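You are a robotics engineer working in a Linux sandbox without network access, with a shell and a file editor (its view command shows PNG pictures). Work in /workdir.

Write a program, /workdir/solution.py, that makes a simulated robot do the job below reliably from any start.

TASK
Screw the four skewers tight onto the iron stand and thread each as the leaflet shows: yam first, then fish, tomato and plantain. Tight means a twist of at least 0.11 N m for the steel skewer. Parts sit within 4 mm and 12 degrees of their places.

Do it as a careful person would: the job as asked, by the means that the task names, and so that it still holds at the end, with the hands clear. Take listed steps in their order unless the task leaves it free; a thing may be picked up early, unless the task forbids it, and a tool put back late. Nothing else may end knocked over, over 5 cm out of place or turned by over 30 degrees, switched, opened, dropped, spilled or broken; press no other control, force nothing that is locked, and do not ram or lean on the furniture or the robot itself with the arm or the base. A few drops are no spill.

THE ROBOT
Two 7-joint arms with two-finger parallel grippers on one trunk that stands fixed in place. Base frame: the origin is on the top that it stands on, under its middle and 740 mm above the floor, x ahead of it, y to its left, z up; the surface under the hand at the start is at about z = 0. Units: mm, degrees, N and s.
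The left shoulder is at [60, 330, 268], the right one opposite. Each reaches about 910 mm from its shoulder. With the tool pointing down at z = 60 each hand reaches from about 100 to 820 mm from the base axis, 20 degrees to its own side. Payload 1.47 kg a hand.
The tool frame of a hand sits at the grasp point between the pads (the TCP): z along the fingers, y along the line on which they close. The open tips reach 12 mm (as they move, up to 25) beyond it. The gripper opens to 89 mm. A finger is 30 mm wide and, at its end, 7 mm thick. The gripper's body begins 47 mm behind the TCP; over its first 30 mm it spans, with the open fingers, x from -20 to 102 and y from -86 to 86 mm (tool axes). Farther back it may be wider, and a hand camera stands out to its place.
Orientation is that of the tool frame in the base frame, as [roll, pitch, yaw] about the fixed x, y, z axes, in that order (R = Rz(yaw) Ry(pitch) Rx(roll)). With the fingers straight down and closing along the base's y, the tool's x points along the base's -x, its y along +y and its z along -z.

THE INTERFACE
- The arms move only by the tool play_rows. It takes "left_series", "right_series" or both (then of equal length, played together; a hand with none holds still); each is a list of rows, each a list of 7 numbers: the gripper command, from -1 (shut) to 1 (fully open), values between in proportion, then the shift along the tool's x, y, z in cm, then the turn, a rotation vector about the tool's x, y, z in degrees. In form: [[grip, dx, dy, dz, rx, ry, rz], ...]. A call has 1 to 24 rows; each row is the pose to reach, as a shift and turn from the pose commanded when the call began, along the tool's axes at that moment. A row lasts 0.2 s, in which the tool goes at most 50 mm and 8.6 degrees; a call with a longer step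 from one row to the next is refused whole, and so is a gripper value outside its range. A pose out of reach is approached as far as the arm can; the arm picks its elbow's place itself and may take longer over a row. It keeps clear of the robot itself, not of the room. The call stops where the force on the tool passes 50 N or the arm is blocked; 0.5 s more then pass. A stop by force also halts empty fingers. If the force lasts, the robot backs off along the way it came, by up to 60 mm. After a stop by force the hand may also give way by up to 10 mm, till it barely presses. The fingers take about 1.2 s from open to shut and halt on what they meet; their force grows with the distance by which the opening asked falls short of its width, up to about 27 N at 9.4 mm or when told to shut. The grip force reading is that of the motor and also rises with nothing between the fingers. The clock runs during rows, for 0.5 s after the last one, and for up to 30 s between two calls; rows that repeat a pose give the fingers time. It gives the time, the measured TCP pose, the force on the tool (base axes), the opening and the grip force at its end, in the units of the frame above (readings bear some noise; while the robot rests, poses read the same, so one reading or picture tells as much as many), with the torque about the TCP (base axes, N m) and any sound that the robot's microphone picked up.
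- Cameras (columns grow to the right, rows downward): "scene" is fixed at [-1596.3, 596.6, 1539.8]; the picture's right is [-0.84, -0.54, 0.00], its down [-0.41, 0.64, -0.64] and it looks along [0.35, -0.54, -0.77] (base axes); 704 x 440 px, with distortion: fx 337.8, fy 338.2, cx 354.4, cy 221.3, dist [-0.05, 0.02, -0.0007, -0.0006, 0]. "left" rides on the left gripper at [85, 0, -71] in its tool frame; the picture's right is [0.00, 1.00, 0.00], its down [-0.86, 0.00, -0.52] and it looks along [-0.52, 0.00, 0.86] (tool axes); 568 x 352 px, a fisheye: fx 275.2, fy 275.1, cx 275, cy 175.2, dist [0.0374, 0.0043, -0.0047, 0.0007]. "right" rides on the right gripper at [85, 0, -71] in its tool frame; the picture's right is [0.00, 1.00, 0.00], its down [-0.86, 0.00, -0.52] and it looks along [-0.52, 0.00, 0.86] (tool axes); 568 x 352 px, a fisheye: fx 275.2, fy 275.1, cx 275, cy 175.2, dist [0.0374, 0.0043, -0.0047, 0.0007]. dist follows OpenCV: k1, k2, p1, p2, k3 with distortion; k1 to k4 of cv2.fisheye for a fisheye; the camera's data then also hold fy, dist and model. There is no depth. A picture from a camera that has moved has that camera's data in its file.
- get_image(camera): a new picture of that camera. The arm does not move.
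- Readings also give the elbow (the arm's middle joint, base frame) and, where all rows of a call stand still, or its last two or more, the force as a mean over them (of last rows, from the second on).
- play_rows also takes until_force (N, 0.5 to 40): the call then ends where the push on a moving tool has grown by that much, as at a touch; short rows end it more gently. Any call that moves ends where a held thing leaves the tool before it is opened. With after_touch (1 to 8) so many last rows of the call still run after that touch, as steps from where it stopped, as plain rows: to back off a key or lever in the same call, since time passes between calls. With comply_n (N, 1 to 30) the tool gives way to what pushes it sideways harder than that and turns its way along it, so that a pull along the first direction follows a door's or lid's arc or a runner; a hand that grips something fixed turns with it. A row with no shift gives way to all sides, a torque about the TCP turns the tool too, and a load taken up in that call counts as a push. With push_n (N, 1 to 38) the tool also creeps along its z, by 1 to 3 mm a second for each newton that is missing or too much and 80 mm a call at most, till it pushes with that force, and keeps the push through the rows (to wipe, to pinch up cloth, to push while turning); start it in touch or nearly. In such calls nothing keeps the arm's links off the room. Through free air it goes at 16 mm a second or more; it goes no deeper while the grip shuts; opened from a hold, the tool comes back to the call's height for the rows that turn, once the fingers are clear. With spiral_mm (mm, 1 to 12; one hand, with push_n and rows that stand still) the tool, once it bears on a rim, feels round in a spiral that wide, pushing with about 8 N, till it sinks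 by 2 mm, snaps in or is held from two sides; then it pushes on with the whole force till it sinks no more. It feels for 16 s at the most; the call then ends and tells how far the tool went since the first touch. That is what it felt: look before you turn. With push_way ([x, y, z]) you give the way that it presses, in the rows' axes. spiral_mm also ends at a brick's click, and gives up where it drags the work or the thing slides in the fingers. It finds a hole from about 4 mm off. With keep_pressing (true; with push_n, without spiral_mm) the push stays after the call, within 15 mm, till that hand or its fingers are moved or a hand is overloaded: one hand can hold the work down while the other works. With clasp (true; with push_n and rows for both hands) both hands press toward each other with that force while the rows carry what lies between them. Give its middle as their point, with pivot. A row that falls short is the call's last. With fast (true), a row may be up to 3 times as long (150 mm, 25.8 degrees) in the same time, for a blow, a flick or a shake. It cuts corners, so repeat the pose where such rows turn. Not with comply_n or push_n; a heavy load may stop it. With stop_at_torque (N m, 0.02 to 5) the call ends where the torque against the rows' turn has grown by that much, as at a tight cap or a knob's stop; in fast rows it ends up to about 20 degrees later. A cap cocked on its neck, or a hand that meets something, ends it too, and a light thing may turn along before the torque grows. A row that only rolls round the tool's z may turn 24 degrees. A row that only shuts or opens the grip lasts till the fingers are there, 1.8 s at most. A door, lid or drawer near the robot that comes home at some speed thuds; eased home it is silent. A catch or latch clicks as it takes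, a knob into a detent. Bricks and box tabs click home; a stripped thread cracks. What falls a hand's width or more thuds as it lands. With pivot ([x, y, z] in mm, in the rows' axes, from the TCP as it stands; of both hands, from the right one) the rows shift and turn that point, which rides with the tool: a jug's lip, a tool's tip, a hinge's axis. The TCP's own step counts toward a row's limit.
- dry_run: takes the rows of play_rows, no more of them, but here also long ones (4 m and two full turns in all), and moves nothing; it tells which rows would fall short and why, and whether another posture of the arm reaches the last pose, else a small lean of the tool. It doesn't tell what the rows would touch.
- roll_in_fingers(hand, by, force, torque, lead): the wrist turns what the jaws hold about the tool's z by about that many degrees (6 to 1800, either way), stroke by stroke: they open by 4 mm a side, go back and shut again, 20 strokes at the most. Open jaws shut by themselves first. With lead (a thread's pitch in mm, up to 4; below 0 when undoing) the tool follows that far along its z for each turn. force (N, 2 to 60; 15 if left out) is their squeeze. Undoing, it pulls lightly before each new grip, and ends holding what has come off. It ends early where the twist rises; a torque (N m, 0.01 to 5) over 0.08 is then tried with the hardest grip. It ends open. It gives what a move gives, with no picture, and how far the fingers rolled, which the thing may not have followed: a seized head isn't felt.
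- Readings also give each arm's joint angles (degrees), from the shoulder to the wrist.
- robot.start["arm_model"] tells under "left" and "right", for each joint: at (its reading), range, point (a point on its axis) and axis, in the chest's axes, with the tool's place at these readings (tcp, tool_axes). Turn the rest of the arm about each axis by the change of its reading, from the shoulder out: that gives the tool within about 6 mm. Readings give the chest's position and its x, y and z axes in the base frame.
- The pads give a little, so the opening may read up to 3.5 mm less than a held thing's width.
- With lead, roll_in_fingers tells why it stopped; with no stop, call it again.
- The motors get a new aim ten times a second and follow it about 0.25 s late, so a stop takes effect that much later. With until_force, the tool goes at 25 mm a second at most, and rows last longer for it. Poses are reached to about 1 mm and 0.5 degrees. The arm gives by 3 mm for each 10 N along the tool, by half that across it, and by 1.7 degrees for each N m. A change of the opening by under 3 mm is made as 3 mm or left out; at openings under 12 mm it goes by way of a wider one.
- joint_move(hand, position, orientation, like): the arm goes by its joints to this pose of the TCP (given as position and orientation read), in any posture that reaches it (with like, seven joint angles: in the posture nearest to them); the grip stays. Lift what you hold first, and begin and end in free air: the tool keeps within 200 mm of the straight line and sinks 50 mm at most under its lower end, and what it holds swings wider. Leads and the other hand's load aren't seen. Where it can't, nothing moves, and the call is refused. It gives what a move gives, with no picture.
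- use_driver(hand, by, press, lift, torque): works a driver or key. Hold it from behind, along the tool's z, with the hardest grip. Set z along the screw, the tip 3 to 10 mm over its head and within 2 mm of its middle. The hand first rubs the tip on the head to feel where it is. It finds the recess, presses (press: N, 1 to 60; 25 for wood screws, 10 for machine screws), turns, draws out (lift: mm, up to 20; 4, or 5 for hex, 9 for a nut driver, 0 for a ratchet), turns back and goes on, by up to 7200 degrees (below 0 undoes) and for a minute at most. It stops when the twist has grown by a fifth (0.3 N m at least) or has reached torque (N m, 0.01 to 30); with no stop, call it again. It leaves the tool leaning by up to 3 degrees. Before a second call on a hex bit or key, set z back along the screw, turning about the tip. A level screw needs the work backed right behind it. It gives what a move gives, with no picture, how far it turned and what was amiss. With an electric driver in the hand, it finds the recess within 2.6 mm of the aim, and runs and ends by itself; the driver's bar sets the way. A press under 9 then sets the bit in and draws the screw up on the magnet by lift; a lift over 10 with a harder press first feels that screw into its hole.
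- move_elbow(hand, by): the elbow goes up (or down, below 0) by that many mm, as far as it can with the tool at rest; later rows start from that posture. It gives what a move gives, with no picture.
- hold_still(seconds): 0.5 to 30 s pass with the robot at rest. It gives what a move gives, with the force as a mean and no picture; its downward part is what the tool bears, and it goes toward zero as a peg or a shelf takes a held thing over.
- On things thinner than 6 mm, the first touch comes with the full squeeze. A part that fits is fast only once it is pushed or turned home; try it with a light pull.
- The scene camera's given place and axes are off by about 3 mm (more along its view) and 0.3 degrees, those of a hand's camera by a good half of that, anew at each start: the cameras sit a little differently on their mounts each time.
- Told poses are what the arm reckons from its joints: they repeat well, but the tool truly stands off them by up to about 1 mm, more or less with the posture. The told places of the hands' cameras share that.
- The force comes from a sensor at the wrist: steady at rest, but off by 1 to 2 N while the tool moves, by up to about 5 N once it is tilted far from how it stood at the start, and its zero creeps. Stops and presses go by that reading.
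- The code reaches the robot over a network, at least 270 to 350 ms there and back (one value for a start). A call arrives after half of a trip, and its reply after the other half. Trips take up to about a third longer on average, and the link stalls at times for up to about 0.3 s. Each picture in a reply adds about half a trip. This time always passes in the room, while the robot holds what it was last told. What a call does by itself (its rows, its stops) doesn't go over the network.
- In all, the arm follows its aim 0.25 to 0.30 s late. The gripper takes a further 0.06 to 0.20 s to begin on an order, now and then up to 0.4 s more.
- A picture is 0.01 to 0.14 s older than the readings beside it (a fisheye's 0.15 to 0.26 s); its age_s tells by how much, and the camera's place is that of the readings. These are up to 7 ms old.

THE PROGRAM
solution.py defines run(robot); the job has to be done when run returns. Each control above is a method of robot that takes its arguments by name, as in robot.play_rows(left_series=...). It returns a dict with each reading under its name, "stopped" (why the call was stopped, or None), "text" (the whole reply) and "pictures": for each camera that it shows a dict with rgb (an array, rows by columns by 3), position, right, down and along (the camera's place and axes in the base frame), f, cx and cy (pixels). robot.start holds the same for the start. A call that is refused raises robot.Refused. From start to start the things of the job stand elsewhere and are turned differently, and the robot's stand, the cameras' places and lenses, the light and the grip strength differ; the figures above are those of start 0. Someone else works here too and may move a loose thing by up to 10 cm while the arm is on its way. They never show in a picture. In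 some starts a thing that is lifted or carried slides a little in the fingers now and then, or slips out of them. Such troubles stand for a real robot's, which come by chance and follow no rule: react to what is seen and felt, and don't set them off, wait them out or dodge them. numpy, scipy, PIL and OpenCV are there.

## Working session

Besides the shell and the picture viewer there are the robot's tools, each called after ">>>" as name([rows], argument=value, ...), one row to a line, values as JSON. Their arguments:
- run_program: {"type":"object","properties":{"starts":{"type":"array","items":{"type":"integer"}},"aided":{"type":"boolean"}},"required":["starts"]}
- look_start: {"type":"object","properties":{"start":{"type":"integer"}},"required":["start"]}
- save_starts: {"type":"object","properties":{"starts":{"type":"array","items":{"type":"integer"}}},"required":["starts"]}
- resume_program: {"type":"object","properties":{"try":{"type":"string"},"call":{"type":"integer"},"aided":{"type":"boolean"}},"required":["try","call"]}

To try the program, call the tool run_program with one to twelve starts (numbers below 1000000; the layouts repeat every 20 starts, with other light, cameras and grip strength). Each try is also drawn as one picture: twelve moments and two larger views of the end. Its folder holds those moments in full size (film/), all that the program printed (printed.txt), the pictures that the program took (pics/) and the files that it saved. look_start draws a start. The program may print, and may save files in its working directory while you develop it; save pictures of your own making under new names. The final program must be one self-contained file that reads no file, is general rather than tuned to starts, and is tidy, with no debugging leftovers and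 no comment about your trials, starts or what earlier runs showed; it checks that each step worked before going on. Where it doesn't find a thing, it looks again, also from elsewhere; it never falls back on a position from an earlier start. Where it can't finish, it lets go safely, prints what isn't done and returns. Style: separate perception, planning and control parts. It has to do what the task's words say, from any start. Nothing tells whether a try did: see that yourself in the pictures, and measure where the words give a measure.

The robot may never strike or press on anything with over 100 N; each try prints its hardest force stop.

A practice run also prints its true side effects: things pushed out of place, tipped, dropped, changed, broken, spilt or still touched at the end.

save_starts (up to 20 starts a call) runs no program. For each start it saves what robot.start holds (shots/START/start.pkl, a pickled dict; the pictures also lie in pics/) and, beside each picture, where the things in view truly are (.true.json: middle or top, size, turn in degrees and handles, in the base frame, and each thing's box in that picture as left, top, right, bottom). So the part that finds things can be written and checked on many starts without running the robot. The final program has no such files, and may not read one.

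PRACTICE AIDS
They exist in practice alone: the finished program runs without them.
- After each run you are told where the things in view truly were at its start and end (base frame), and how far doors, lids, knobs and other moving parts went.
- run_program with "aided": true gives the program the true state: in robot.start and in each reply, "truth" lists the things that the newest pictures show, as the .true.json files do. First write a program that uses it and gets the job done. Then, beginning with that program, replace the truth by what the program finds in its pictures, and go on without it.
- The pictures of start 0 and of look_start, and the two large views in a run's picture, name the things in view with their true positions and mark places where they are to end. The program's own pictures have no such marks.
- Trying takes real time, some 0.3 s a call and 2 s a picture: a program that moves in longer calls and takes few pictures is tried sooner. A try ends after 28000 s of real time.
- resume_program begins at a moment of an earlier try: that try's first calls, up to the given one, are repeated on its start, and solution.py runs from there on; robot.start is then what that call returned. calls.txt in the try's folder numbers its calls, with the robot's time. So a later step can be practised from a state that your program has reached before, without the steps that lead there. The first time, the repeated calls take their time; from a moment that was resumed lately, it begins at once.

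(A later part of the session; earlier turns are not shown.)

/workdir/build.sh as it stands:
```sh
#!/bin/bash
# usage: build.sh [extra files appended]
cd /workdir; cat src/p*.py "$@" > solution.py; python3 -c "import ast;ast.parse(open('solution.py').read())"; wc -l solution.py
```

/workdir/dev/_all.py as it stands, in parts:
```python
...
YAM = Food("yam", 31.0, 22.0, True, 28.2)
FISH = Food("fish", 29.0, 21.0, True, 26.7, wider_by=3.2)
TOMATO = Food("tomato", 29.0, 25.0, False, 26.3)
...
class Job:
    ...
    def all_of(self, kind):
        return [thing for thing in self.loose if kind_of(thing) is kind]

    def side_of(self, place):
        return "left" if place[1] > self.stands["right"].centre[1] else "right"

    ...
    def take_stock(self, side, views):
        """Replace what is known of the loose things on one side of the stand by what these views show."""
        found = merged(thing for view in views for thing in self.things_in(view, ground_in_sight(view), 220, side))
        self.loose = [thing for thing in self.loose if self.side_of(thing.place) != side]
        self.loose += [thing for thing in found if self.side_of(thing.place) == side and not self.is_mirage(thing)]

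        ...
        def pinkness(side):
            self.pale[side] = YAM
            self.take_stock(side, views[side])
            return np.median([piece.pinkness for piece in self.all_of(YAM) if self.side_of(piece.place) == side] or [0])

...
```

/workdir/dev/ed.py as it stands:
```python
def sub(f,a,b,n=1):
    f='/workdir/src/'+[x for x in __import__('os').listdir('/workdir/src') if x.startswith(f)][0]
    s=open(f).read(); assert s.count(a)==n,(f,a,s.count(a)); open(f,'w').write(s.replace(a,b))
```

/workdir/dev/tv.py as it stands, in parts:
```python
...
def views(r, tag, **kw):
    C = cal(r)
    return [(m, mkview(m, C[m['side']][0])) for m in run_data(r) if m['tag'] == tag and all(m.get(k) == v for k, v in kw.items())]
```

```bash
cd /workdir; sed -n 296,374p src/p6_job.py; cat dev/harness.py; cat dev/t46.py
```

```text
    def grip_rod(self, hand, skewer):
        hand.move(Pose(at(skewer.place, 165.0), hand.aim.yaw))
        if not hand.to_height(skewer.floor + ROD_GRIP_HEIGHT, pace=5, touch=4.0):
            raise Setback("the fingers met something on their way down to a skewer")
        hand.trim(np.zeros(3), skewer.place, 0.7)
        hand.set_opening(0.0)
        view = hand.look()
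        if not hand.holds():
            self.not_confirmed.append(skewer)
            raise Setback("the fingers missed the skewer")
        self.loose.remove(skewer)
        self.taken_at[hand.side] = hand.aim
        foot_top = skewer.floor + FOOT_HEIGHT
        centre, quality = fit_disc(view, steel_on_tray(view), skewer.place, foot_top, FOOT_RADIUS, 0.25)
        place = (centre + skewer.place) / 2 if quality > 0.5 else skewer.place
        return view.to_tool(at(place, skewer.floor)) * [1, 0, 1]

    def feel_down(self, hand, foot, place):
        """Lower a held skewer at a place till it goes no farther; gives the height of its foot there."""
        hand.rise(STUD_TOP + 11 + foot[2], pace=3)
        if not hand.move(pose_putting(foot, at(place, STUD_TOP + 10), hand.aim.yaw), pace=5, touch=4.0, settle=True):
            return hand.point(foot)[2]
        hand.trim(foot, place)
        for _ in range(3):
            before = hand.point(foot)[2]
            hand.to_height(BOSS_TOP - 2 + foot[2], pace=2, touch=2.5)
            if hand.point(foot)[2] < ENGAGED or hand.point(foot)[2] > before - 0.7:
                break
        if not hand.holds():
            raise Setback("the skewer slipped out of the fingers")
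        if hand.point(foot)[2] < BOSS_TOP - 1:
            raise Setback("there is no stud under the skewer's foot")
        return hand.point(foot)[2]

    def seat_skewer(self, hand, index, foot):
        """Carry a held skewer to a stud and set its foot over the thread."""
        stand = self.stands[hand.side]

        def over_stud():
            return pose_putting(foot, at(stand.stud(index), 0.0), USUAL_YAW[hand.side]).at_height(STUD_TOP + DANGLE)

        in_the_way = clear_height(hand.position, stand.stud(index), self.posts(hand), 20.0)
        view = hand.look_from(over_stud(), height=max(in_the_way, STUD_TOP) + DANGLE)
        if not hand.holds():
            raise Setback("the skewer slipped out of the fingers")
        if not self.stand_is_in_place(hand, view):
            self.sight_stand(hand, MOUNTED_TIP + DANGLE)
            hand.travel(over_stud(), height=MOUNTED_TIP + DANGLE)
        stud = stand.stud(index)
        lowest = self.feel_down(hand, foot, stud)
        if lowest < ENGAGED:
            return
        # Well off the stud's middle the foot rests on its top, which shows how far the rod has slid in the fingers.
        foot = foot + [0, 0, lowest - ENGAGED]
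        foot = foot + [0, 0, self.feel_down(hand, foot, stud + (6.0, 0.0)) - STUD_TOP]
        if not any(self.feel_down(hand, foot, stud + 1.2 * nudge) < ENGAGED for nudge in NUDGES):
            raise Setback("the skewer's foot doesn't go over the stud")

    def spin_down(self, hand, index):
        """Run a seated skewer down its thread by the rod, yielding to its side forces between the strokes."""
        stud = self.stands[hand.side].stud(index)
        if hand.holds():
            stud = (stud + hand.position[:2]) / 2
            hand.set_opening(16.0)
            del self.taken_at[hand.side]
        else:
            hand.travel(Pose(at(stud, 175.0), USUAL_YAW[hand.side]), opening=16.0)
        if not hand.move(Pose(at(stud, MOUNTED_TIP - 31), USUAL_YAW[hand.side]), pace=5, touch=4.0):
            hand.to_height(max(hand.aim.position[2], MOUNTED_TIP - 31) + 3)
        free = hand.force
        hand.roll(middle_yaw(hand.side, stud) + 130 - hand.aim.yaw, np.zeros(3))
        for stroke in range(SPIN_STROKES):
            hand.set_opening(0.0)
            if not hand.holds():
                raise Setback("the skewer isn't between the fingers")
            push = hand.force - free
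            hand.roll(-260.0, np.zeros(3))
            push = np.clip(push + hand.force - free, -8, 8)
            hand.set_opening(16.0)


# ---------------- development harness (never in the final program) ----------------
import json as _json, time as _time, traceback as _tb, builtins as _b
_LOG = open('log.txt', 'w'); _META = []; _S = {'truth': None, 't': 0, 'n': 0, 'ctx': []}
np.set_printoptions(suppress=True, precision=1, linewidth=200)
def _log(*a): _b.print('%6.1f #%d' % (_S['t'], _S['n']), *a, file=_LOG, flush=True)
def print(*a): _log('PRINT', *a); _b.print(*a)
class _Robot:
    def __init__(s, r): s.r = r; s.start = r.start; s.Refused = r.Refused; _S['truth'] = r.start.get('truth')
    def __getattr__(s, n):
        f = getattr(s.r, n)
        def call(**k):
            _S['n'] += 1
            r = f(**k); _S['t'] = r.get('t', _S['t']); _S['truth'] = r.get('truth', _S['truth'])
            if n in ('move_elbow', 'joint_move'): _log(n, k['hand'], np.round(r[k['hand'] + '_joint angles']), r[k['hand'] + '_position'])
            if r.get('stopped') and 'as much' not in r['stopped']: _log('STOP', r['stopped'][:120])
            for l in r['text'].split('\n'):
                if 'heard' in l or 'out of reach' in l or 'fall short' in l: _log('TEXT', l[:200])
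            return r
        return call
def _short(x):
    if isinstance(x, Hand): return x.side
    if isinstance(x, Food): return x.name
    if isinstance(x, Grip): return 'Grip(%s %s lean %d open %d)' % (_short(x.thing), round(x.pose.yaw), x.pose.lean, x.opening)
    if isinstance(x, Piece): return '%s@%s/%.0f q%.2f' % (x.food.name, x.place, x.yaw, x.quality) + ('' if x.floor == 4 else ' floor %.1f' % x.floor)
    if isinstance(x, Fallen): return 'fallen@%s/%.0f q%.2f' % (x.place, x.yaw, x.quality)
    if isinstance(x, Skewer): return 'sk@%s q%.2f' % (x.place, x.quality)
    if isinstance(x, Pose): return 'Pose(%s %.0f %.0f)' % (x.position, x.yaw, x.lean)
    if isinstance(x, View): return 'view'
    if isinstance(x, (tuple, list)): return '(' + ', '.join(_short(y) for y in x) + ')'
    if isinstance(x, float): return '%.2f' % x
    return str(x)
def _trace(owner, name, after=None, quiet=False):
    f = getattr(owner, name) if isinstance(owner, type) else owner[name]
    def g(*a, **k):
        _S['ctx'].append(name)
        try: r = f(*a, **k)
        finally: _S['ctx'].pop()
        if not quiet: _log(name, _short(a[1:]), '->', _short(r), after(*a) if after else '')
        return r
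    setattr(owner, name, g) if isinstance(owner, type) else owner.__setitem__(name, g)
def _true(n): return [t for t in _S['truth'] or [] if n in t['name']]
def _stand(job, hand, *a):
    s = job.stands[hand.side]; t = _true('stand')
    return '%s %.2f' % (s.centre, s.yaw) + (' err %s %.1f' % (s.centre - t[0]['centre'][:2], wrap(s.yaw - t[0]['yaw'], 90)) if t else '') + (' mount %s cast %s' % (hand.mount.error, [round(float(c), 2) for c in hand.mount.cast]) if a and not np.isscalar(a[0]) else '')
def _state(job, hand, *a): return 'pos %s F %s gap %.1f sq %.1f q %s' % (hand.position, hand.force, hand.gap, hand.squeeze, hand.joints.round().astype(int))
_look = Hand.look
def _look2(h):
    v = _look(h)
    _META.append(dict(tag=_S['ctx'][-1] if _S['ctx'] else '', side=h.side, p=h.position.tolist(), R=h.axes.tolist(), gap=h.gap, t=_S['t'], n=_S['n'], mount=[h.mount.place.tolist(), h.mount.axes.tolist(), h.mount.error.tolist()], truth=[{k: t.get(k) for k in ('name', 'centre', 'yaw', 'tilt')} for t in _S['truth'] or []]))
    return v
Hand.look = _look2
for _n in ('calibrate', 'sight_stand'): _trace(Job, _n, _stand)
for _n in ('first_look', 'survey'): _trace(Job, _n, lambda j, *a: '%d: %s' % (len(j.loose), _short(sorted(j.loose, key=_short))))
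for _n in ('turn_foot', 'grip_rod', 'feel_down', 'spin_down', 'grip_piece', 'hole_in_hand', 'lower_over_tip', 'set_down'): _trace(Job, _n, _state)
for _n in ('tighten', 'confirm', 'stand_is_in_place', 'sits_on_skewer', 'move_aside'): _trace(Job, _n)
for _n in ('survey_views', 'seat_skewer', 'carry_to_skewer'): _trace(Job, _n, quiet=True)
for _n in ('slide_of_held', 'shows_on_skewer'): _trace(globals(), _n)
_run = run
def run(robot):
    try: _run(_Robot(robot))
    except Exception: _log(_tb.format_exc()); raise
    finally: _json.dump(_META, open('meta.json', 'w')); _log('END cpu %.0f' % _time.process_time())
for _n in ('find_fallen', 'sight_fallen', 'lay_ready'): _trace(Job, _n)
_trace(Job, 'close_on_fallen', _state)
_so = Hand.set_opening
def _so2(hand, o):
    _so(hand, o)
    if _S['ctx'][-1:] == ['grip_piece']: _log('step %.1f gap %.1f sq %.1f' % (o, hand.gap, hand.squeeze))
Hand.set_opening = _so2
"""synthetic camera extremes on logged first looks"""
from rv import *
rng=np.random.default_rng(0)
def spoil(kind):
    def f(rgb):
        x=rgb.astype(np.float32)
        if kind=='bright': x=np.clip(x*1.65+4,0,255)
        if kind=='dark': x=x*0.5+rng.normal(0,1.5,x.shape)
        if kind=='blur': x=cv2.GaussianBlur(x,(0,0),1.3)
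        if kind=='grain': x=x+rng.normal(0,6,x.shape[:2])[...,None]+rng.normal(0,4,x.shape)
        if kind=='blue': x=x*[0.8,1,1.2]
        if kind=='green': x=x*[0.88,1.08,0.88]
        if kind=='magenta': x=x*[1.08,0.88,1.08]
        return np.clip(x,0,255).astype(np.float32)
    return f
def mk(m,f,mount):
    d=json.load(open(m['file'][:-4]+'.json')); d['rgb']=f(cv2.imread(m['file'])[:,:,::-1])
    return View(d,m['p'],m['gap'],mount)
for kind in sys.argv[1:]:
  for run in ('049_start528','049_start531','049_start537','049_start546'):
    M=meta(run); f=spoil(kind); o='%8s %s'%(kind,run[-3:])
    for side in ('left','right'):
        ms=[m for m in M if m['side']==side]; mount=Mount(np.array(ms[0]['mount'][0]),np.array(ms[0]['mount'][1]))
        V=[mk(m,f,mount) for m in ms if m['tag']=='calibrate'][:4]
        fit=fit_camera_mount(V,V[2].tcp[:2])
        if fit is None: o+=' NOFIT'; continue
        mount.error,c=fit; mount.cast=colour_cast(V,c)
        yaw=stand_yaw(V,c,0.,45.,[None]*4)[0]; o+=' | yaw err %.1f'%wrap(yaw-tr(ms[0],'stand')[0]['yaw'],90)
        S=[mk(m,f,mount) for m in ms if m['tag']=='survey_views' and m['t']<70]
        T=[]
        for v in S: T+=find_pieces(v,ground_in_sight(v),220,YAM if side=='left' else FISH)+find_standing_skewers(v,steel_on_tray(v),ground_in_sight(v),220)
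        T=[t for t in merged(T) if (t.place[1]>c[1])==(side=='left') and apart(t.place,c)>97]
        o+=' '+' '.join('%s%d'%(getattr(k,'name','sk')[0],sum(kind_of(t) is k for t in T)) for k in (Skewer,*LAYERS))
        o+=' pink %.2f'%np.median([t.pinkness for t in T if kind_of(t) in (YAM,FISH)] or [9])
        C=[(m,mk(m,f,mount)) for m in ms if m['tag']=='confirm']
        o+=' conf %d/%d'%(sum(nearest(find_pieces(v,m['p'][:2],40,YAM if side=='left' else FISH)+find_standing_skewers(v,steel_on_tray(v),m['p'][:2],40),m['p'],25) is not None for m,v in C),len(C))
    print(o)
```

```bash
cd /workdir; cat > /tmp/e.py <<'EOF'
from ed import sub
sub('p6', '''        def pinkness(side):
            self.pale[side] = YAM
            self.take_stock(side, views[side])
            return np.median([piece.pinkness for piece in self.all_of(YAM) if self.side_of(piece.place) == side] or [0])

        self.pale[max(views, key=pinkness)] = FISH
''', '''        def fishiness(side):
            """Fish is the pinker of the pale foods; where colours are washed out, it is the one by the tomatoes."""
            self.pale[side] = YAM
            self.take_stock(side, views[side])
            pale, tomatoes = ([piece for piece in self.all_of(food) if self.side_of(piece.place) == side]
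                              for food in (YAM, TOMATO))
            return np.median([piece.pinkness for piece in pale] or [0]) + 0.025 * min(len(tomatoes), 4)

        self.pale[max(views, key=fishiness)] = FISH
''')
EOF
cd dev; PYTHONPATH=. python3 /tmp/e.py; cd ..; awk 'length>120' src/*.py; ./build.sh dev/harness.py
```

```text
1740 solution.py
```

>>> run_program(starts=[1035,547,548,549,550,551,552,553,554,555,556,557], aided=true)

```text
start 1035: the program ran to its end; ended at 1999 s after 1156 calls; force stops 0; side effects: none; picture: runs/060_start1035/film.png
truly, at the start (base frame, mm): iron skewer stand middle [326.0, -195.0, 13.0], turned -85.0 degrees; yam chunk middle [259.0, 152.0, 15.0], turned -90.0 degrees; fish chunk middle [248.0, -362.0, 15.0], turned -90.0 degrees; cherry tomato middle [248.0, -428.0, 17.0], turned -90.0 degrees; plantain chunk middle [323.0, 152.0, 14.0], turned -90.0 degrees; yam chunk middle [259.0, 94.0, 15.0], turned -90.0 degrees; fish chunk middle [306.0, -362.0, 15.0], turned -90.0 degrees; cherry tomato middle [306.0, -428.0, 17.0], turned -90.0 degrees; plantain chunk middle [323.0, 94.0, 14.0], turned -90.0 degrees; yam chunk middle [259.0, 36.0, 15.0], turned -90.0 degrees; fish chunk middle [364.0, -362.0, 15.0], turned -90.0 degrees; cherry tomato middle [364.0, -428.0, 17.0], turned -90.0 degrees; plantain chunk middle [323.0, 36.0, 14.0], turned -90.0 degrees; yam chunk middle [259.0, -22.0, 15.0], turned -90.0 degrees; fish chunk middle [422.0, -362.0, 15.0], turned -90.0 degrees; cherry tomato middle [422.0, -428.0, 17.0], turned -90.0 degrees
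truly, at the end (base frame, mm): iron skewer stand middle [326.0, -194.0, 13.0], turned -85.0 degrees; yam chunk middle [363.0, -152.0, 43.0], turned -85.0 degrees; fish chunk middle [363.0, -152.0, 65.0], turned -85.0 degrees; cherry tomato middle [284.0, -159.0, 88.0], turned -104.0 degrees; plantain chunk middle [322.0, 152.0, 14.0], turned -90.0 degrees; yam chunk middle [285.0, -158.0, 43.0], turned -76.0 degrees; fish chunk middle [284.0, -158.0, 65.0], turned -87.0 degrees; plantain chunk middle [284.0, -158.0, 110.0], turned -85.0 degrees; yam chunk middle [369.0, -229.0, 43.0], turned -86.0 degrees; fish chunk middle [369.0, -229.0, 65.0], turned -86.0 degrees; cherry tomato middle [369.0, -230.0, 88.0], turned -86.0 degrees; plantain chunk middle [368.0, -229.0, 110.0], turned -86.0 degrees; yam chunk middle [291.0, -237.0, 43.0], turned -85.0 degrees; fish chunk middle [290.0, -237.0, 65.0], turned -87.0 degrees; cherry tomato middle [268.0, -201.0, 22.0], turned 124.0 degrees; plantain chunk middle [291.0, -236.0, 110.0], turned -37.0 degrees
Setback: the tomato doesn't show on its skewer.
Setback: no loose tomato is in sight.
Setback: no loose tomato is in sight.
Setback: no loose tomato is in sight.
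Setback: no loose tomato is in sight.
Setback: no loose tomato is in sight.
Not done: skewer 4 lacks tomato, plantain.

start 547: the program ran to its end; ended at 1315 s after 707 calls; force stops 0; side effects: none; picture: runs/060_start547/film.png
truly, at the start (base frame, mm): iron skewer stand middle [267.0, -183.0, 13.0], turned 77.0 degrees; yam chunk middle [209.0, 152.0, 15.0], turned -90.0 degrees; fish chunk middle [196.0, -357.0, 15.0], turned -91.0 degrees; cherry tomato middle [195.0, -423.0, 17.0], turned -91.0 degrees; plantain chunk middle [273.0, 152.0, 14.0], turned -90.0 degrees; yam chunk middle [209.0, 94.0, 15.0], turned -90.0 degrees; fish chunk middle [254.0, -358.0, 15.0], turned -91.0 degrees; cherry tomato middle [252.0, -424.0, 17.0], turned -91.0 degrees; plantain chunk middle [273.0, 94.0, 14.0], turned -90.0 degrees; yam chunk middle [209.0, 36.0, 15.0], turned -90.0 degrees; fish chunk middle [312.0, -359.0, 15.0], turned -91.0 degrees; cherry tomato middle [310.0, -425.0, 17.0], turned -91.0 degrees; plantain chunk middle [273.0, 36.0, 14.0], turned -90.0 degrees; yam chunk middle [209.0, -22.0, 15.0], turned -90.0 degrees; fish chunk middle [370.0, -360.0, 15.0], turned -91.0 degrees; cherry tomato middle [368.0, -426.0, 17.0], turned -91.0 degrees
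truly, at the end (base frame, mm): iron skewer stand middle [267.0, -182.0, 13.0], turned 76.0 degrees; yam chunk middle [238.0, -136.0, 43.0], turned -103.0 degrees; fish chunk middle [314.0, -154.0, 65.0], turned -101.0 degrees; cherry tomato middle [314.0, -153.0, 88.0], turned -105.0 degrees; plantain chunk middle [238.0, -135.0, 110.0], turned -104.0 degrees; yam chunk middle [295.0, -229.0, 43.0], turned -97.0 degrees; fish chunk middle [239.0, -135.0, 65.0], turned -106.0 degrees; cherry tomato middle [238.0, -135.0, 88.0], turned -92.0 degrees; plantain chunk middle [295.0, -229.0, 110.0], turned -103.0 degrees; yam chunk middle [219.0, -210.0, 43.0], turned -103.0 degrees; fish chunk middle [296.0, -230.0, 65.0], turned -107.0 degrees; plantain chunk middle [220.0, -211.0, 110.0], turned -104.0 degrees; yam chunk middle [314.0, -154.0, 43.0], turned -112.0 degrees; fish chunk middle [219.0, -212.0, 65.0], turned -103.0 degrees; cherry tomato middle [219.0, -211.0, 88.0], turned -105.0 degrees; plantain chunk middle [314.0, -154.0, 110.0], turned 161.0 degrees
Setback: the fingers closed on no tomato.
Done. The skewers took 0.22, 0.22, 0.20, 0.19 N m.

start 548: the program ran to its end; ended at 1238 s after 693 calls; force stops 0; side effects: none; picture: runs/060_start548/film.png
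truly, at the start (base frame, mm): iron skewer stand middle [309.0, -191.0, 13.0], turned -96.0 degrees; yam chunk middle [262.0, 157.0, 15.0], turned -94.0 degrees; fish chunk middle [248.0, -362.0, 15.0], turned -90.0 degrees; cherry tomato middle [248.0, -428.0, 17.0], turned -90.0 degrees; plantain chunk middle [326.0, 152.0, 14.0], turned -94.0 degrees; yam chunk middle [258.0, 99.0, 15.0], turned -94.0 degrees; fish chunk middle [306.0, -362.0, 15.0], turned -90.0 degrees; cherry tomato middle [306.0, -428.0, 17.0], turned -90.0 degrees; plantain chunk middle [322.0, 94.0, 14.0], turned -94.0 degrees; yam chunk middle [253.0, 41.0, 15.0], turned -94.0 degrees; fish chunk middle [364.0, -362.0, 15.0], turned -90.0 degrees; cherry tomato middle [364.0, -428.0, 17.0], turned -90.0 degrees; plantain chunk middle [317.0, 37.0, 14.0], turned -94.0 degrees; yam chunk middle [249.0, -16.0, 15.0], turned -94.0 degrees; fish chunk middle [422.0, -362.0, 15.0], turned -90.0 degrees; cherry tomato middle [422.0, -428.0, 17.0], turned -90.0 degrees
truly, at the end (base frame, mm): iron skewer stand middle [309.0, -191.0, 13.0], turned -96.0 degrees; yam chunk middle [274.0, -148.0, 43.0], turned -102.0 degrees; fish chunk middle [352.0, -156.0, 65.0], turned -99.0 degrees; cherry tomato middle [352.0, -156.0, 88.0], turned -97.0 degrees; plantain chunk middle [352.0, -156.0, 110.0], turned -101.0 degrees; yam chunk middle [352.0, -157.0, 43.0], turned 87.0 degrees; fish chunk middle [274.0, -148.0, 65.0], turned -96.0 degrees; cherry tomato middle [275.0, -147.0, 88.0], turned -96.0 degrees; plantain chunk middle [344.0, -234.0, 110.0], turned -101.0 degrees; yam chunk middle [343.0, -233.0, 43.0], turned -101.0 degrees; plantain chunk middle [266.0, -226.0, 110.0], turned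 -101.0 degrees; yam chunk middle [266.0, -226.0, 43.0], turned -94.0 degrees; fish chunk middle [266.0, -226.0, 65.0], turned -94.0 degrees; cherry tomato middle [266.0, -224.0, 88.0], turned -97.0 degrees; plantain chunk middle [275.0, -148.0, 110.0], turned -113.0 degrees; steel skewer middle [352.0, -156.0, 78.0], turned -94.0 degrees
Setback: the left hand stopped in row 5 (left hand): the held thing left the tool; the commanded pose is now the measured one.
Done. The skewers took 0.21, 0.21, 0.22, 0.22 N m.

start 549: the program ran to its end; ended at 1292 s after 697 calls; force stops 0; side effects: none; picture: runs/060_start549/film.png
truly, at the start (base frame, mm): iron skewer stand middle [248.0, -93.0, 13.0], turned -83.0 degrees; yam chunk middle [209.0, 252.0, 15.0], turned -90.0 degrees; fish chunk middle [198.0, -262.0, 15.0], turned -90.0 degrees; cherry tomato middle [198.0, -328.0, 17.0], turned -90.0 degrees; plantain chunk middle [273.0, 252.0, 14.0], turned -90.0 degrees; yam chunk middle [209.0, 194.0, 15.0], turned -90.0 degrees; fish chunk middle [256.0, -262.0, 15.0], turned -90.0 degrees; cherry tomato middle [256.0, -328.0, 17.0], turned -90.0 degrees; plantain chunk middle [273.0, 194.0, 14.0], turned -90.0 degrees; yam chunk middle [209.0, 136.0, 15.0], turned -90.0 degrees; fish chunk middle [314.0, -262.0, 15.0], turned -90.0 degrees; cherry tomato middle [314.0, -328.0, 17.0], turned -90.0 degrees; plantain chunk middle [273.0, 136.0, 14.0], turned -90.0 degrees; yam chunk middle [209.0, 78.0, 15.0], turned -90.0 degrees; fish chunk middle [372.0, -262.0, 15.0], turned -90.0 degrees; cherry tomato middle [372.0, -328.0, 17.0], turned -90.0 degrees
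truly, at the end (base frame, mm): iron skewer stand middle [247.0, -93.0, 13.0], turned -83.0 degrees; yam chunk middle [281.0, -49.0, 43.0], turned -84.0 degrees; fish chunk middle [281.0, -50.0, 65.0], turned -88.0 degrees; cherry tomato middle [281.0, -49.0, 88.0], turned -83.0 degrees; plantain chunk middle [282.0, -50.0, 110.0], turned -83.0 degrees; yam chunk middle [204.0, -58.0, 43.0], turned -81.0 degrees; fish chunk middle [204.0, -59.0, 65.0], turned -86.0 degrees; cherry tomato middle [204.0, -58.0, 88.0], turned -83.0 degrees; plantain chunk middle [290.0, -128.0, 110.0], turned -82.0 degrees; yam chunk middle [290.0, -127.0, 43.0], turned -83.0 degrees; fish chunk middle [213.0, -137.0, 65.0], turned 96.0 degrees; cherry tomato middle [290.0, -126.0, 88.0], turned -83.0 degrees; plantain chunk middle [214.0, -137.0, 110.0], turned -83.0 degrees; yam chunk middle [213.0, -137.0, 43.0], turned -78.0 degrees; fish chunk middle [290.0, -127.0, 65.0], turned -81.0 degrees; cherry tomato middle [213.0, -136.0, 88.0], turned -83.0 degrees
Setback: the fingers met something on their way down to the fish.
Done. The skewers took 0.20, 0.27, 0.27, 0.26 N m.

start 550: the program ran to its end; ended at 1172 s after 651 calls; force stops 0; side effects: none; picture: runs/060_start550/film.png
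truly, at the start (base frame, mm): iron skewer stand middle [286.0, -172.0, 13.0], turned 93.0 degrees; yam chunk middle [259.0, 152.0, 15.0], turned -90.0 degrees; fish chunk middle [248.0, -366.0, 15.0], turned -93.0 degrees; cherry tomato middle [244.0, -432.0, 17.0], turned -93.0 degrees; plantain chunk middle [323.0, 152.0, 14.0], turned -90.0 degrees; yam chunk middle [259.0, 94.0, 15.0], turned -90.0 degrees; fish chunk middle [306.0, -369.0, 15.0], turned -93.0 degrees; cherry tomato middle [302.0, -435.0, 17.0], turned -93.0 degrees; plantain chunk middle [323.0, 94.0, 14.0], turned -90.0 degrees; yam chunk middle [259.0, 36.0, 15.0], turned -90.0 degrees; fish chunk middle [363.0, -372.0, 15.0], turned -93.0 degrees; cherry tomato middle [360.0, -438.0, 17.0], turned -93.0 degrees; plantain chunk middle [311.0, 23.0, 14.0], turned -68.0 degrees; yam chunk middle [259.0, -22.0, 15.0], turned -90.0 degrees; fish chunk middle [421.0, -375.0, 15.0], turned -93.0 degrees; cherry tomato middle [418.0, -441.0, 17.0], turned -93.0 degrees
truly, at the end (base frame, mm): iron skewer stand middle [285.0, -171.0, 13.0], turned 93.0 degrees; yam chunk middle [326.0, -208.0, 43.0], turned -87.0 degrees; fish chunk middle [322.0, -131.0, 65.0], turned -87.0 degrees; cherry tomato middle [321.0, -131.0, 88.0], turned -85.0 degrees; plantain chunk middle [245.0, -134.0, 110.0], turned -88.0 degrees; yam chunk middle [249.0, -212.0, 43.0], turned -79.0 degrees; fish chunk middle [244.0, -134.0, 65.0], turned -91.0 degrees; cherry tomato middle [244.0, -134.0, 88.0], turned -90.0 degrees; plantain chunk middle [326.0, -208.0, 110.0], turned -88.0 degrees; yam chunk middle [323.0, -130.0, 43.0], turned -87.0 degrees; fish chunk middle [326.0, -207.0, 65.0], turned -87.0 degrees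; plantain chunk middle [248.0, -212.0, 110.0], turned -66.0 degrees; yam chunk middle [244.0, -135.0, 43.0], turned -96.0 degrees; fish chunk middle [249.0, -213.0, 65.0], turned -84.0 degrees; cherry tomato middle [248.0, -211.0, 88.0], turned -90.0 degrees; plantain chunk middle [322.0, -131.0, 110.0], turned 45.0 degrees
Done. The skewers took 0.22, 0.22, 0.21, 0.21 N m.

start 551: the program ran to its end; ended at 1185 s after 645 calls; force stops 0; side effects: none; picture: runs/060_start551/film.png
truly, at the start (base frame, mm): iron skewer stand middle [365.0, -196.0, 13.0], turned -84.0 degrees; yam chunk middle [259.0, 152.0, 15.0], turned -90.0 degrees; fish chunk middle [246.0, -364.0, 15.0], turned -93.0 degrees; cherry tomato middle [243.0, -430.0, 17.0], turned -93.0 degrees; plantain chunk middle [323.0, 152.0, 14.0], turned -90.0 degrees; yam chunk middle [259.0, 94.0, 15.0], turned -90.0 degrees; fish chunk middle [304.0, -367.0, 15.0], turned -93.0 degrees; cherry tomato middle [301.0, -433.0, 17.0], turned -93.0 degrees; plantain chunk middle [323.0, 94.0, 14.0], turned -90.0 degrees; yam chunk middle [259.0, 36.0, 15.0], turned -90.0 degrees; fish chunk middle [362.0, -369.0, 15.0], turned -93.0 degrees; cherry tomato middle [359.0, -435.0, 17.0], turned -93.0 degrees; plantain chunk middle [323.0, 36.0, 14.0], turned -90.0 degrees; yam chunk middle [259.0, -22.0, 15.0], turned -90.0 degrees; fish chunk middle [420.0, -372.0, 15.0], turned -93.0 degrees; cherry tomato middle [417.0, -438.0, 17.0], turned -93.0 degrees
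truly, at the end (base frame, mm): iron skewer stand middle [365.0, -196.0, 13.0], turned -84.0 degrees; yam chunk middle [400.0, -153.0, 43.0], turned -84.0 degrees; fish chunk middle [400.0, -154.0, 65.0], turned -81.0 degrees; cherry tomato middle [399.0, -153.0, 88.0], turned -86.0 degrees; plantain chunk middle [399.0, -153.0, 110.0], turned -82.0 degrees; yam chunk middle [322.0, -161.0, 43.0], turned -80.0 degrees; fish chunk middle [321.0, -161.0, 65.0], turned -91.0 degrees; cherry tomato middle [321.0, -161.0, 88.0], turned -86.0 degrees; plantain chunk middle [321.0, -162.0, 110.0], turned -83.0 degrees; yam chunk middle [408.0, -231.0, 43.0], turned -85.0 degrees; fish chunk middle [407.0, -231.0, 65.0], turned -88.0 degrees; plantain chunk middle [408.0, -231.0, 110.0], turned -82.0 degrees; yam chunk middle [330.0, -239.0, 43.0], turned -82.0 degrees; fish chunk middle [329.0, -239.0, 65.0], turned -83.0 degrees; cherry tomato middle [329.0, -239.0, 88.0], turned -87.0 degrees; plantain chunk middle [331.0, -239.0, 110.0], turned -72.0 degrees
Done. The skewers took 0.24, 0.24, 0.22, 0.25 N m.

start 552: the program ran to its end; ended at 1225 s after 656 calls; force stops 0; side effects: none; picture: runs/060_start552/film.png
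truly, at the start (base frame, mm): iron skewer stand middle [265.0, -154.0, 13.0], turned -94.0 degrees; yam chunk middle [203.0, 201.0, 15.0], turned -90.0 degrees; fish chunk middle [198.0, -312.0, 15.0], turned -90.0 degrees; cherry tomato middle [198.0, -378.0, 17.0], turned -90.0 degrees; plantain chunk middle [267.0, 201.0, 14.0], turned -90.0 degrees; yam chunk middle [203.0, 143.0, 15.0], turned -90.0 degrees; fish chunk middle [256.0, -312.0, 15.0], turned -90.0 degrees; cherry tomato middle [256.0, -378.0, 17.0], turned -90.0 degrees; plantain chunk middle [267.0, 143.0, 14.0], turned -90.0 degrees; yam chunk middle [202.0, 85.0, 15.0], turned -90.0 degrees; fish chunk middle [314.0, -312.0, 15.0], turned -90.0 degrees; cherry tomato middle [314.0, -378.0, 17.0], turned -90.0 degrees; plantain chunk middle [266.0, 85.0, 14.0], turned -90.0 degrees; yam chunk middle [202.0, 27.0, 15.0], turned -90.0 degrees; fish chunk middle [372.0, -312.0, 15.0], turned -90.0 degrees; cherry tomato middle [372.0, -378.0, 17.0], turned -90.0 degrees
truly, at the end (base frame, mm): iron skewer stand middle [264.0, -154.0, 13.0], turned -94.0 degrees; yam chunk middle [307.0, -118.0, 43.0], turned -93.0 degrees; fish chunk middle [307.0, -118.0, 65.0], turned 87.0 degrees; cherry tomato middle [306.0, -117.0, 88.0], turned -94.0 degrees; plantain chunk middle [306.0, -117.0, 110.0], turned -95.0 degrees; yam chunk middle [228.0, -112.0, 43.0], turned -84.0 degrees; fish chunk middle [228.0, -113.0, 65.0], turned 86.0 degrees; cherry tomato middle [228.0, -111.0, 88.0], turned -94.0 degrees; plantain chunk middle [229.0, -112.0, 110.0], turned -94.0 degrees; plantain chunk middle [300.0, -195.0, 110.0], turned -94.0 degrees; yam chunk middle [222.0, -190.0, 43.0], turned -84.0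 degrees; fish chunk middle [223.0, -189.0, 65.0], turned -91.0 degrees; cherry tomato middle [223.0, -189.0, 88.0], turned -94.0 degrees; plantain chunk middle [223.0, -189.0, 110.0], turned -94.0 degrees; steel skewer middle [306.0, -118.0, 78.0], turned -90.0 degrees; steel skewer middle [228.0, -112.0, 78.0], turned -90.0 degrees
Done. The skewers took 0.18, 0.20, 0.19, 0.20 N m.

start 553: the program ran to its end; ended at 1263 s after 710 calls; force stops 0; side effects: none; picture: runs/060_start553/film.png
truly, at the start (base frame, mm): iron skewer stand middle [363.0, -196.0, 13.0], turned 8.0 degrees; yam chunk middle [260.0, 150.0, 15.0], turned -89.0 degrees; fish chunk middle [251.0, -362.0, 15.0], turned -91.0 degrees; cherry tomato middle [250.0, -428.0, 17.0], turned -91.0 degrees; plantain chunk middle [324.0, 150.0, 14.0], turned -89.0 degrees; yam chunk middle [260.0, 92.0, 15.0], turned -89.0 degrees; fish chunk middle [309.0, -363.0, 15.0], turned -91.0 degrees; cherry tomato middle [308.0, -429.0, 17.0], turned -91.0 degrees; plantain chunk middle [324.0, 92.0, 14.0], turned -89.0 degrees; yam chunk middle [261.0, 34.0, 15.0], turned -89.0 degrees; fish chunk middle [367.0, -364.0, 15.0], turned -91.0 degrees; cherry tomato middle [366.0, -430.0, 17.0], turned -91.0 degrees; plantain chunk middle [325.0, 34.0, 14.0], turned -89.0 degrees; yam chunk middle [262.0, -24.0, 15.0], turned -89.0 degrees; fish chunk middle [425.0, -365.0, 15.0], turned -91.0 degrees; cherry tomato middle [424.0, -431.0, 17.0], turned -91.0 degrees
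truly, at the end (base frame, mm): iron skewer stand middle [362.0, -196.0, 13.0], turned 8.0 degrees; yam chunk middle [396.0, -152.0, 43.0], turned -83.0 degrees; fish chunk middle [395.0, -152.0, 65.0], turned -76.0 degrees; cherry tomato middle [395.0, -151.0, 88.0], turned -84.0 degrees; plantain chunk middle [394.0, -152.0, 110.0], turned -81.0 degrees; yam chunk middle [318.0, -162.0, 43.0], turned -78.0 degrees; fish chunk middle [318.0, -163.0, 65.0], turned -84.0 degrees; cherry tomato middle [317.0, -162.0, 88.0], turned -84.0 degrees; plantain chunk middle [318.0, -163.0, 110.0], turned -77.0 degrees; yam chunk middle [406.0, -228.0, 43.0], turned -83.0 degrees; plantain chunk middle [405.0, -229.0, 110.0], turned -81.0 degrees; yam chunk middle [328.0, -240.0, 43.0], turned -79.0 degrees; fish chunk middle [328.0, -240.0, 65.0], turned -79.0 degrees; cherry tomato middle [328.0, -239.0, 88.0], turned -84.0 degrees; plantain chunk middle [328.0, -240.0, 110.0], turned -81.0 degrees; steel skewer middle [395.0, -152.0, 78.0], turned -89.0 degrees
Setback: the left hand stopped in row 3 (left hand): the held thing left the tool; the commanded pose is now the measured one.
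Setback: the fingers closed on no fish.
Done. The skewers took 0.27, 0.24, 0.25, 0.27 N m.

start 554: the program ran to its end; ended at 1146 s after 636 calls; force stops 0; side effects: none; picture: runs/060_start554/film.png
truly, at the start (base frame, mm): iron skewer stand middle [361.0, -190.0, 13.0], turned -94.0 degrees; yam chunk middle [250.0, 146.0, 15.0], turned -86.0 degrees; fish chunk middle [247.0, -363.0, 15.0], turned -94.0 degrees; cherry tomato middle [242.0, -429.0, 17.0], turned -94.0 degrees; plantain chunk middle [313.0, 150.0, 14.0], turned -86.0 degrees; yam chunk middle [253.0, 88.0, 15.0], turned -86.0 degrees; fish chunk middle [305.0, -368.0, 15.0], turned -94.0 degrees; cherry tomato middle [300.0, -433.0, 17.0], turned -94.0 degrees; plantain chunk middle [317.0, 92.0, 14.0], turned -86.0 degrees; yam chunk middle [257.0, 30.0, 15.0], turned -86.0 degrees; fish chunk middle [363.0, -372.0, 15.0], turned -94.0 degrees; cherry tomato middle [358.0, -438.0, 17.0], turned -94.0 degrees; plantain chunk middle [321.0, 34.0, 14.0], turned -86.0 degrees; yam chunk middle [261.0, -28.0, 15.0], turned -86.0 degrees; fish chunk middle [420.0, -376.0, 15.0], turned -94.0 degrees; cherry tomato middle [415.0, -442.0, 17.0], turned -94.0 degrees
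truly, at the end (base frame, mm): iron skewer stand middle [361.0, -190.0, 13.0], turned -94.0 degrees; yam chunk middle [402.0, -154.0, 43.0], turned -95.0 degrees; fish chunk middle [402.0, -154.0, 65.0], turned -95.0 degrees; cherry tomato middle [403.0, -155.0, 88.0], turned -106.0 degrees; plantain chunk middle [325.0, -149.0, 110.0], turned -90.0 degrees; yam chunk middle [324.0, -149.0, 43.0], turned -89.0 degrees; fish chunk middle [325.0, -148.0, 65.0], turned -96.0 degrees; cherry tomato middle [325.0, -148.0, 88.0], turned -99.0 degrees; plantain chunk middle [397.0, -232.0, 110.0], turned -90.0 degrees; yam chunk middle [397.0, -232.0, 43.0], turned -95.0 degrees; plantain chunk middle [319.0, -227.0, 110.0], turned -90.0 degrees; yam chunk middle [319.0, -227.0, 43.0], turned -94.0 degrees; fish chunk middle [319.0, -226.0, 65.0], turned -89.0 degrees; cherry tomato middle [318.0, -226.0, 88.0], turned -100.0 degrees; plantain chunk middle [402.0, -155.0, 110.0], turned -61.0 degrees; steel skewer middle [402.0, -154.0, 78.0], turned -87.0 degrees
Setback: the fingers closed on no fish.
Done. The skewers took 0.21, 0.27, 0.24, 0.25 N m.

start 555: the program ran to its end; ended at 1237 s after 686 calls; force stops 0; side effects: none; picture: runs/060_start555/film.png
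truly, at the start (base frame, mm): iron skewer stand middle [326.0, -195.0, 13.0], turned -85.0 degrees; yam chunk middle [259.0, 152.0, 15.0], turned -90.0 degrees; fish chunk middle [248.0, -362.0, 15.0], turned -90.0 degrees; cherry tomato middle [248.0, -428.0, 17.0], turned -90.0 degrees; plantain chunk middle [323.0, 152.0, 14.0], turned -90.0 degrees; yam chunk middle [259.0, 94.0, 15.0], turned -90.0 degrees; fish chunk middle [306.0, -362.0, 15.0], turned -90.0 degrees; cherry tomato middle [306.0, -428.0, 17.0], turned -90.0 degrees; plantain chunk middle [323.0, 94.0, 14.0], turned -90.0 degrees; yam chunk middle [259.0, 36.0, 15.0], turned -90.0 degrees; fish chunk middle [364.0, -362.0, 15.0], turned -90.0 degrees; cherry tomato middle [364.0, -428.0, 17.0], turned -90.0 degrees; plantain chunk middle [323.0, 36.0, 14.0], turned -90.0 degrees; yam chunk middle [259.0, -22.0, 15.0], turned -90.0 degrees; fish chunk middle [422.0, -362.0, 15.0], turned -90.0 degrees; cherry tomato middle [422.0, -428.0, 17.0], turned -90.0 degrees
truly, at the end (base frame, mm): iron skewer stand middle [326.0, -195.0, 13.0], turned -85.0 degrees; yam chunk middle [362.0, -152.0, 43.0], turned -85.0 degrees; fish chunk middle [362.0, -153.0, 65.0], turned -80.0 degrees; cherry tomato middle [362.0, -152.0, 88.0], turned -85.0 degrees; plantain chunk middle [362.0, -152.0, 110.0], turned -84.0 degrees; yam chunk middle [284.0, -159.0, 43.0], turned -76.0 degrees; fish chunk middle [284.0, -160.0, 65.0], turned -89.0 degrees; cherry tomato middle [284.0, -158.0, 88.0], turned -77.0 degrees; plantain chunk middle [284.0, -160.0, 110.0], turned -85.0 degrees; yam chunk middle [368.0, -230.0, 43.0], turned -85.0 degrees; fish chunk middle [368.0, -231.0, 65.0], turned -90.0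 degrees; plantain chunk middle [291.0, -237.0, 110.0], turned -73.0 degrees; yam chunk middle [291.0, -237.0, 43.0], turned -75.0 degrees; fish chunk middle [290.0, -237.0, 65.0], turned -83.0 degrees; cherry tomato middle [291.0, -236.0, 88.0], turned -85.0 degrees; plantain chunk middle [369.0, -231.0, 110.0], turned -23.0 degrees
Setback: the right hand stopped in row 4 (right hand): the held thing left the tool; the commanded pose is now the measured one.
Done. The skewers took 0.23, 0.19, 0.22, 0.20 N m.

start 556: the program ran to its end; ended at 1139 s after 626 calls; force stops 0; side effects: none; picture: runs/060_start556/film.png
truly, at the start (base frame, mm): iron skewer stand middle [304.0, -191.0, 13.0], turned -82.0 degrees; yam chunk middle [259.0, 152.0, 15.0], turned -90.0 degrees; fish chunk middle [248.0, -362.0, 15.0], turned -90.0 degrees; cherry tomato middle [248.0, -428.0, 17.0], turned -90.0 degrees; plantain chunk middle [323.0, 152.0, 14.0], turned -90.0 degrees; yam chunk middle [259.0, 94.0, 15.0], turned -90.0 degrees; fish chunk middle [306.0, -362.0, 15.0], turned -90.0 degrees; cherry tomato middle [306.0, -428.0, 17.0], turned -90.0 degrees; plantain chunk middle [323.0, 94.0, 14.0], turned -90.0 degrees; yam chunk middle [259.0, 36.0, 15.0], turned -90.0 degrees; fish chunk middle [364.0, -362.0, 15.0], turned -90.0 degrees; cherry tomato middle [364.0, -428.0, 17.0], turned -90.0 degrees; plantain chunk middle [323.0, 36.0, 14.0], turned -90.0 degrees; yam chunk middle [259.0, -22.0, 15.0], turned -90.0 degrees; fish chunk middle [422.0, -362.0, 15.0], turned -90.0 degrees; cherry tomato middle [422.0, -428.0, 17.0], turned -90.0 degrees
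truly, at the end (base frame, mm): iron skewer stand middle [304.0, -191.0, 13.0], turned -81.0 degrees; yam chunk middle [337.0, -147.0, 43.0], turned -81.0 degrees; fish chunk middle [337.0, -146.0, 65.0], turned -92.0 degrees; cherry tomato middle [337.0, -146.0, 88.0], turned -82.0 degrees; plantain chunk middle [259.0, -159.0, 110.0], turned -81.0 degrees; yam chunk middle [261.0, -158.0, 43.0], turned -82.0 degrees; fish chunk middle [259.0, -159.0, 65.0], turned -79.0 degrees; cherry tomato middle [260.0, -158.0, 88.0], turned -81.0 degrees; plantain chunk middle [349.0, -224.0, 110.0], turned -81.0 degrees; yam chunk middle [349.0, -225.0, 43.0], turned -81.0 degrees; fish chunk middle [348.0, -223.0, 65.0], turned -81.0 degrees; plantain chunk middle [271.0, -236.0, 110.0], turned -80.0 degrees; yam chunk middle [271.0, -236.0, 43.0], turned -81.0 degrees; fish chunk middle [271.0, -235.0, 65.0], turned -81.0 degrees; cherry tomato middle [271.0, -235.0, 88.0], turned -81.0 degrees; plantain chunk middle [337.0, -147.0, 110.0], turned -50.0 degrees
Done. The skewers took 0.27, 0.29, 0.28, 0.28 N m.

start 557: the program ran to its end; ended at 1149 s after 612 calls; force stops 0; side effects: none; picture: runs/060_start557/film.png
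truly, at the start (base frame, mm): iron skewer stand middle [349.0, -187.0, 13.0], turned 4.0 degrees; yam chunk middle [251.0, 153.0, 15.0], turned -88.0 degrees; fish chunk middle [243.0, -364.0, 15.0], turned -90.0 degrees; cherry tomato middle [243.0, -430.0, 17.0], turned -90.0 degrees; plantain chunk middle [315.0, 155.0, 14.0], turned -88.0 degrees; yam chunk middle [253.0, 95.0, 15.0], turned -88.0 degrees; fish chunk middle [301.0, -364.0, 15.0], turned -90.0 degrees; cherry tomato middle [301.0, -430.0, 17.0], turned -90.0 degrees; plantain chunk middle [317.0, 97.0, 14.0], turned -88.0 degrees; yam chunk middle [256.0, 37.0, 15.0], turned -88.0 degrees; fish chunk middle [359.0, -364.0, 15.0], turned -90.0 degrees; cherry tomato middle [359.0, -430.0, 17.0], turned -90.0 degrees; plantain chunk middle [329.0, 39.0, 14.0], turned -33.0 degrees; yam chunk middle [258.0, -21.0, 15.0], turned -88.0 degrees; fish chunk middle [417.0, -363.0, 15.0], turned -90.0 degrees; cherry tomato middle [417.0, -429.0, 17.0], turned -90.0 degrees
truly, at the end (base frame, mm): iron skewer stand middle [349.0, -187.0, 13.0], turned 4.0 degrees; yam chunk middle [385.0, -146.0, 43.0], turned -88.0 degrees; fish chunk middle [385.0, -146.0, 65.0], turned -88.0 degrees; cherry tomato middle [386.0, -145.0, 88.0], turned -86.0 degrees; plantain chunk middle [386.0, -146.0, 110.0], turned -83.0 degrees; yam chunk middle [307.0, -151.0, 43.0], turned -81.0 degrees; fish chunk middle [308.0, -150.0, 65.0], turned -89.0 degrees; cherry tomato middle [308.0, -150.0, 88.0], turned -86.0 degrees; plantain chunk middle [308.0, -151.0, 110.0], turned -84.0 degrees; yam chunk middle [391.0, -223.0, 43.0], turned -86.0 degrees; fish chunk middle [391.0, -223.0, 65.0], turned -86.0 degrees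; cherry tomato middle [391.0, -222.0, 88.0], turned -86.0 degrees; plantain chunk middle [313.0, -229.0, 110.0], turned -30.0 degrees; yam chunk middle [313.0, -229.0, 43.0], turned -80.0 degrees; fish chunk middle [312.0, -229.0, 65.0], turned -85.0 degrees; cherry tomato middle [313.0, -228.0, 88.0], turned -85.0 degrees
A part is no longer where it was seen; looking for it again.
Done. The skewers took 0.25, 0.20, 0.22, 0.29 N m.
```

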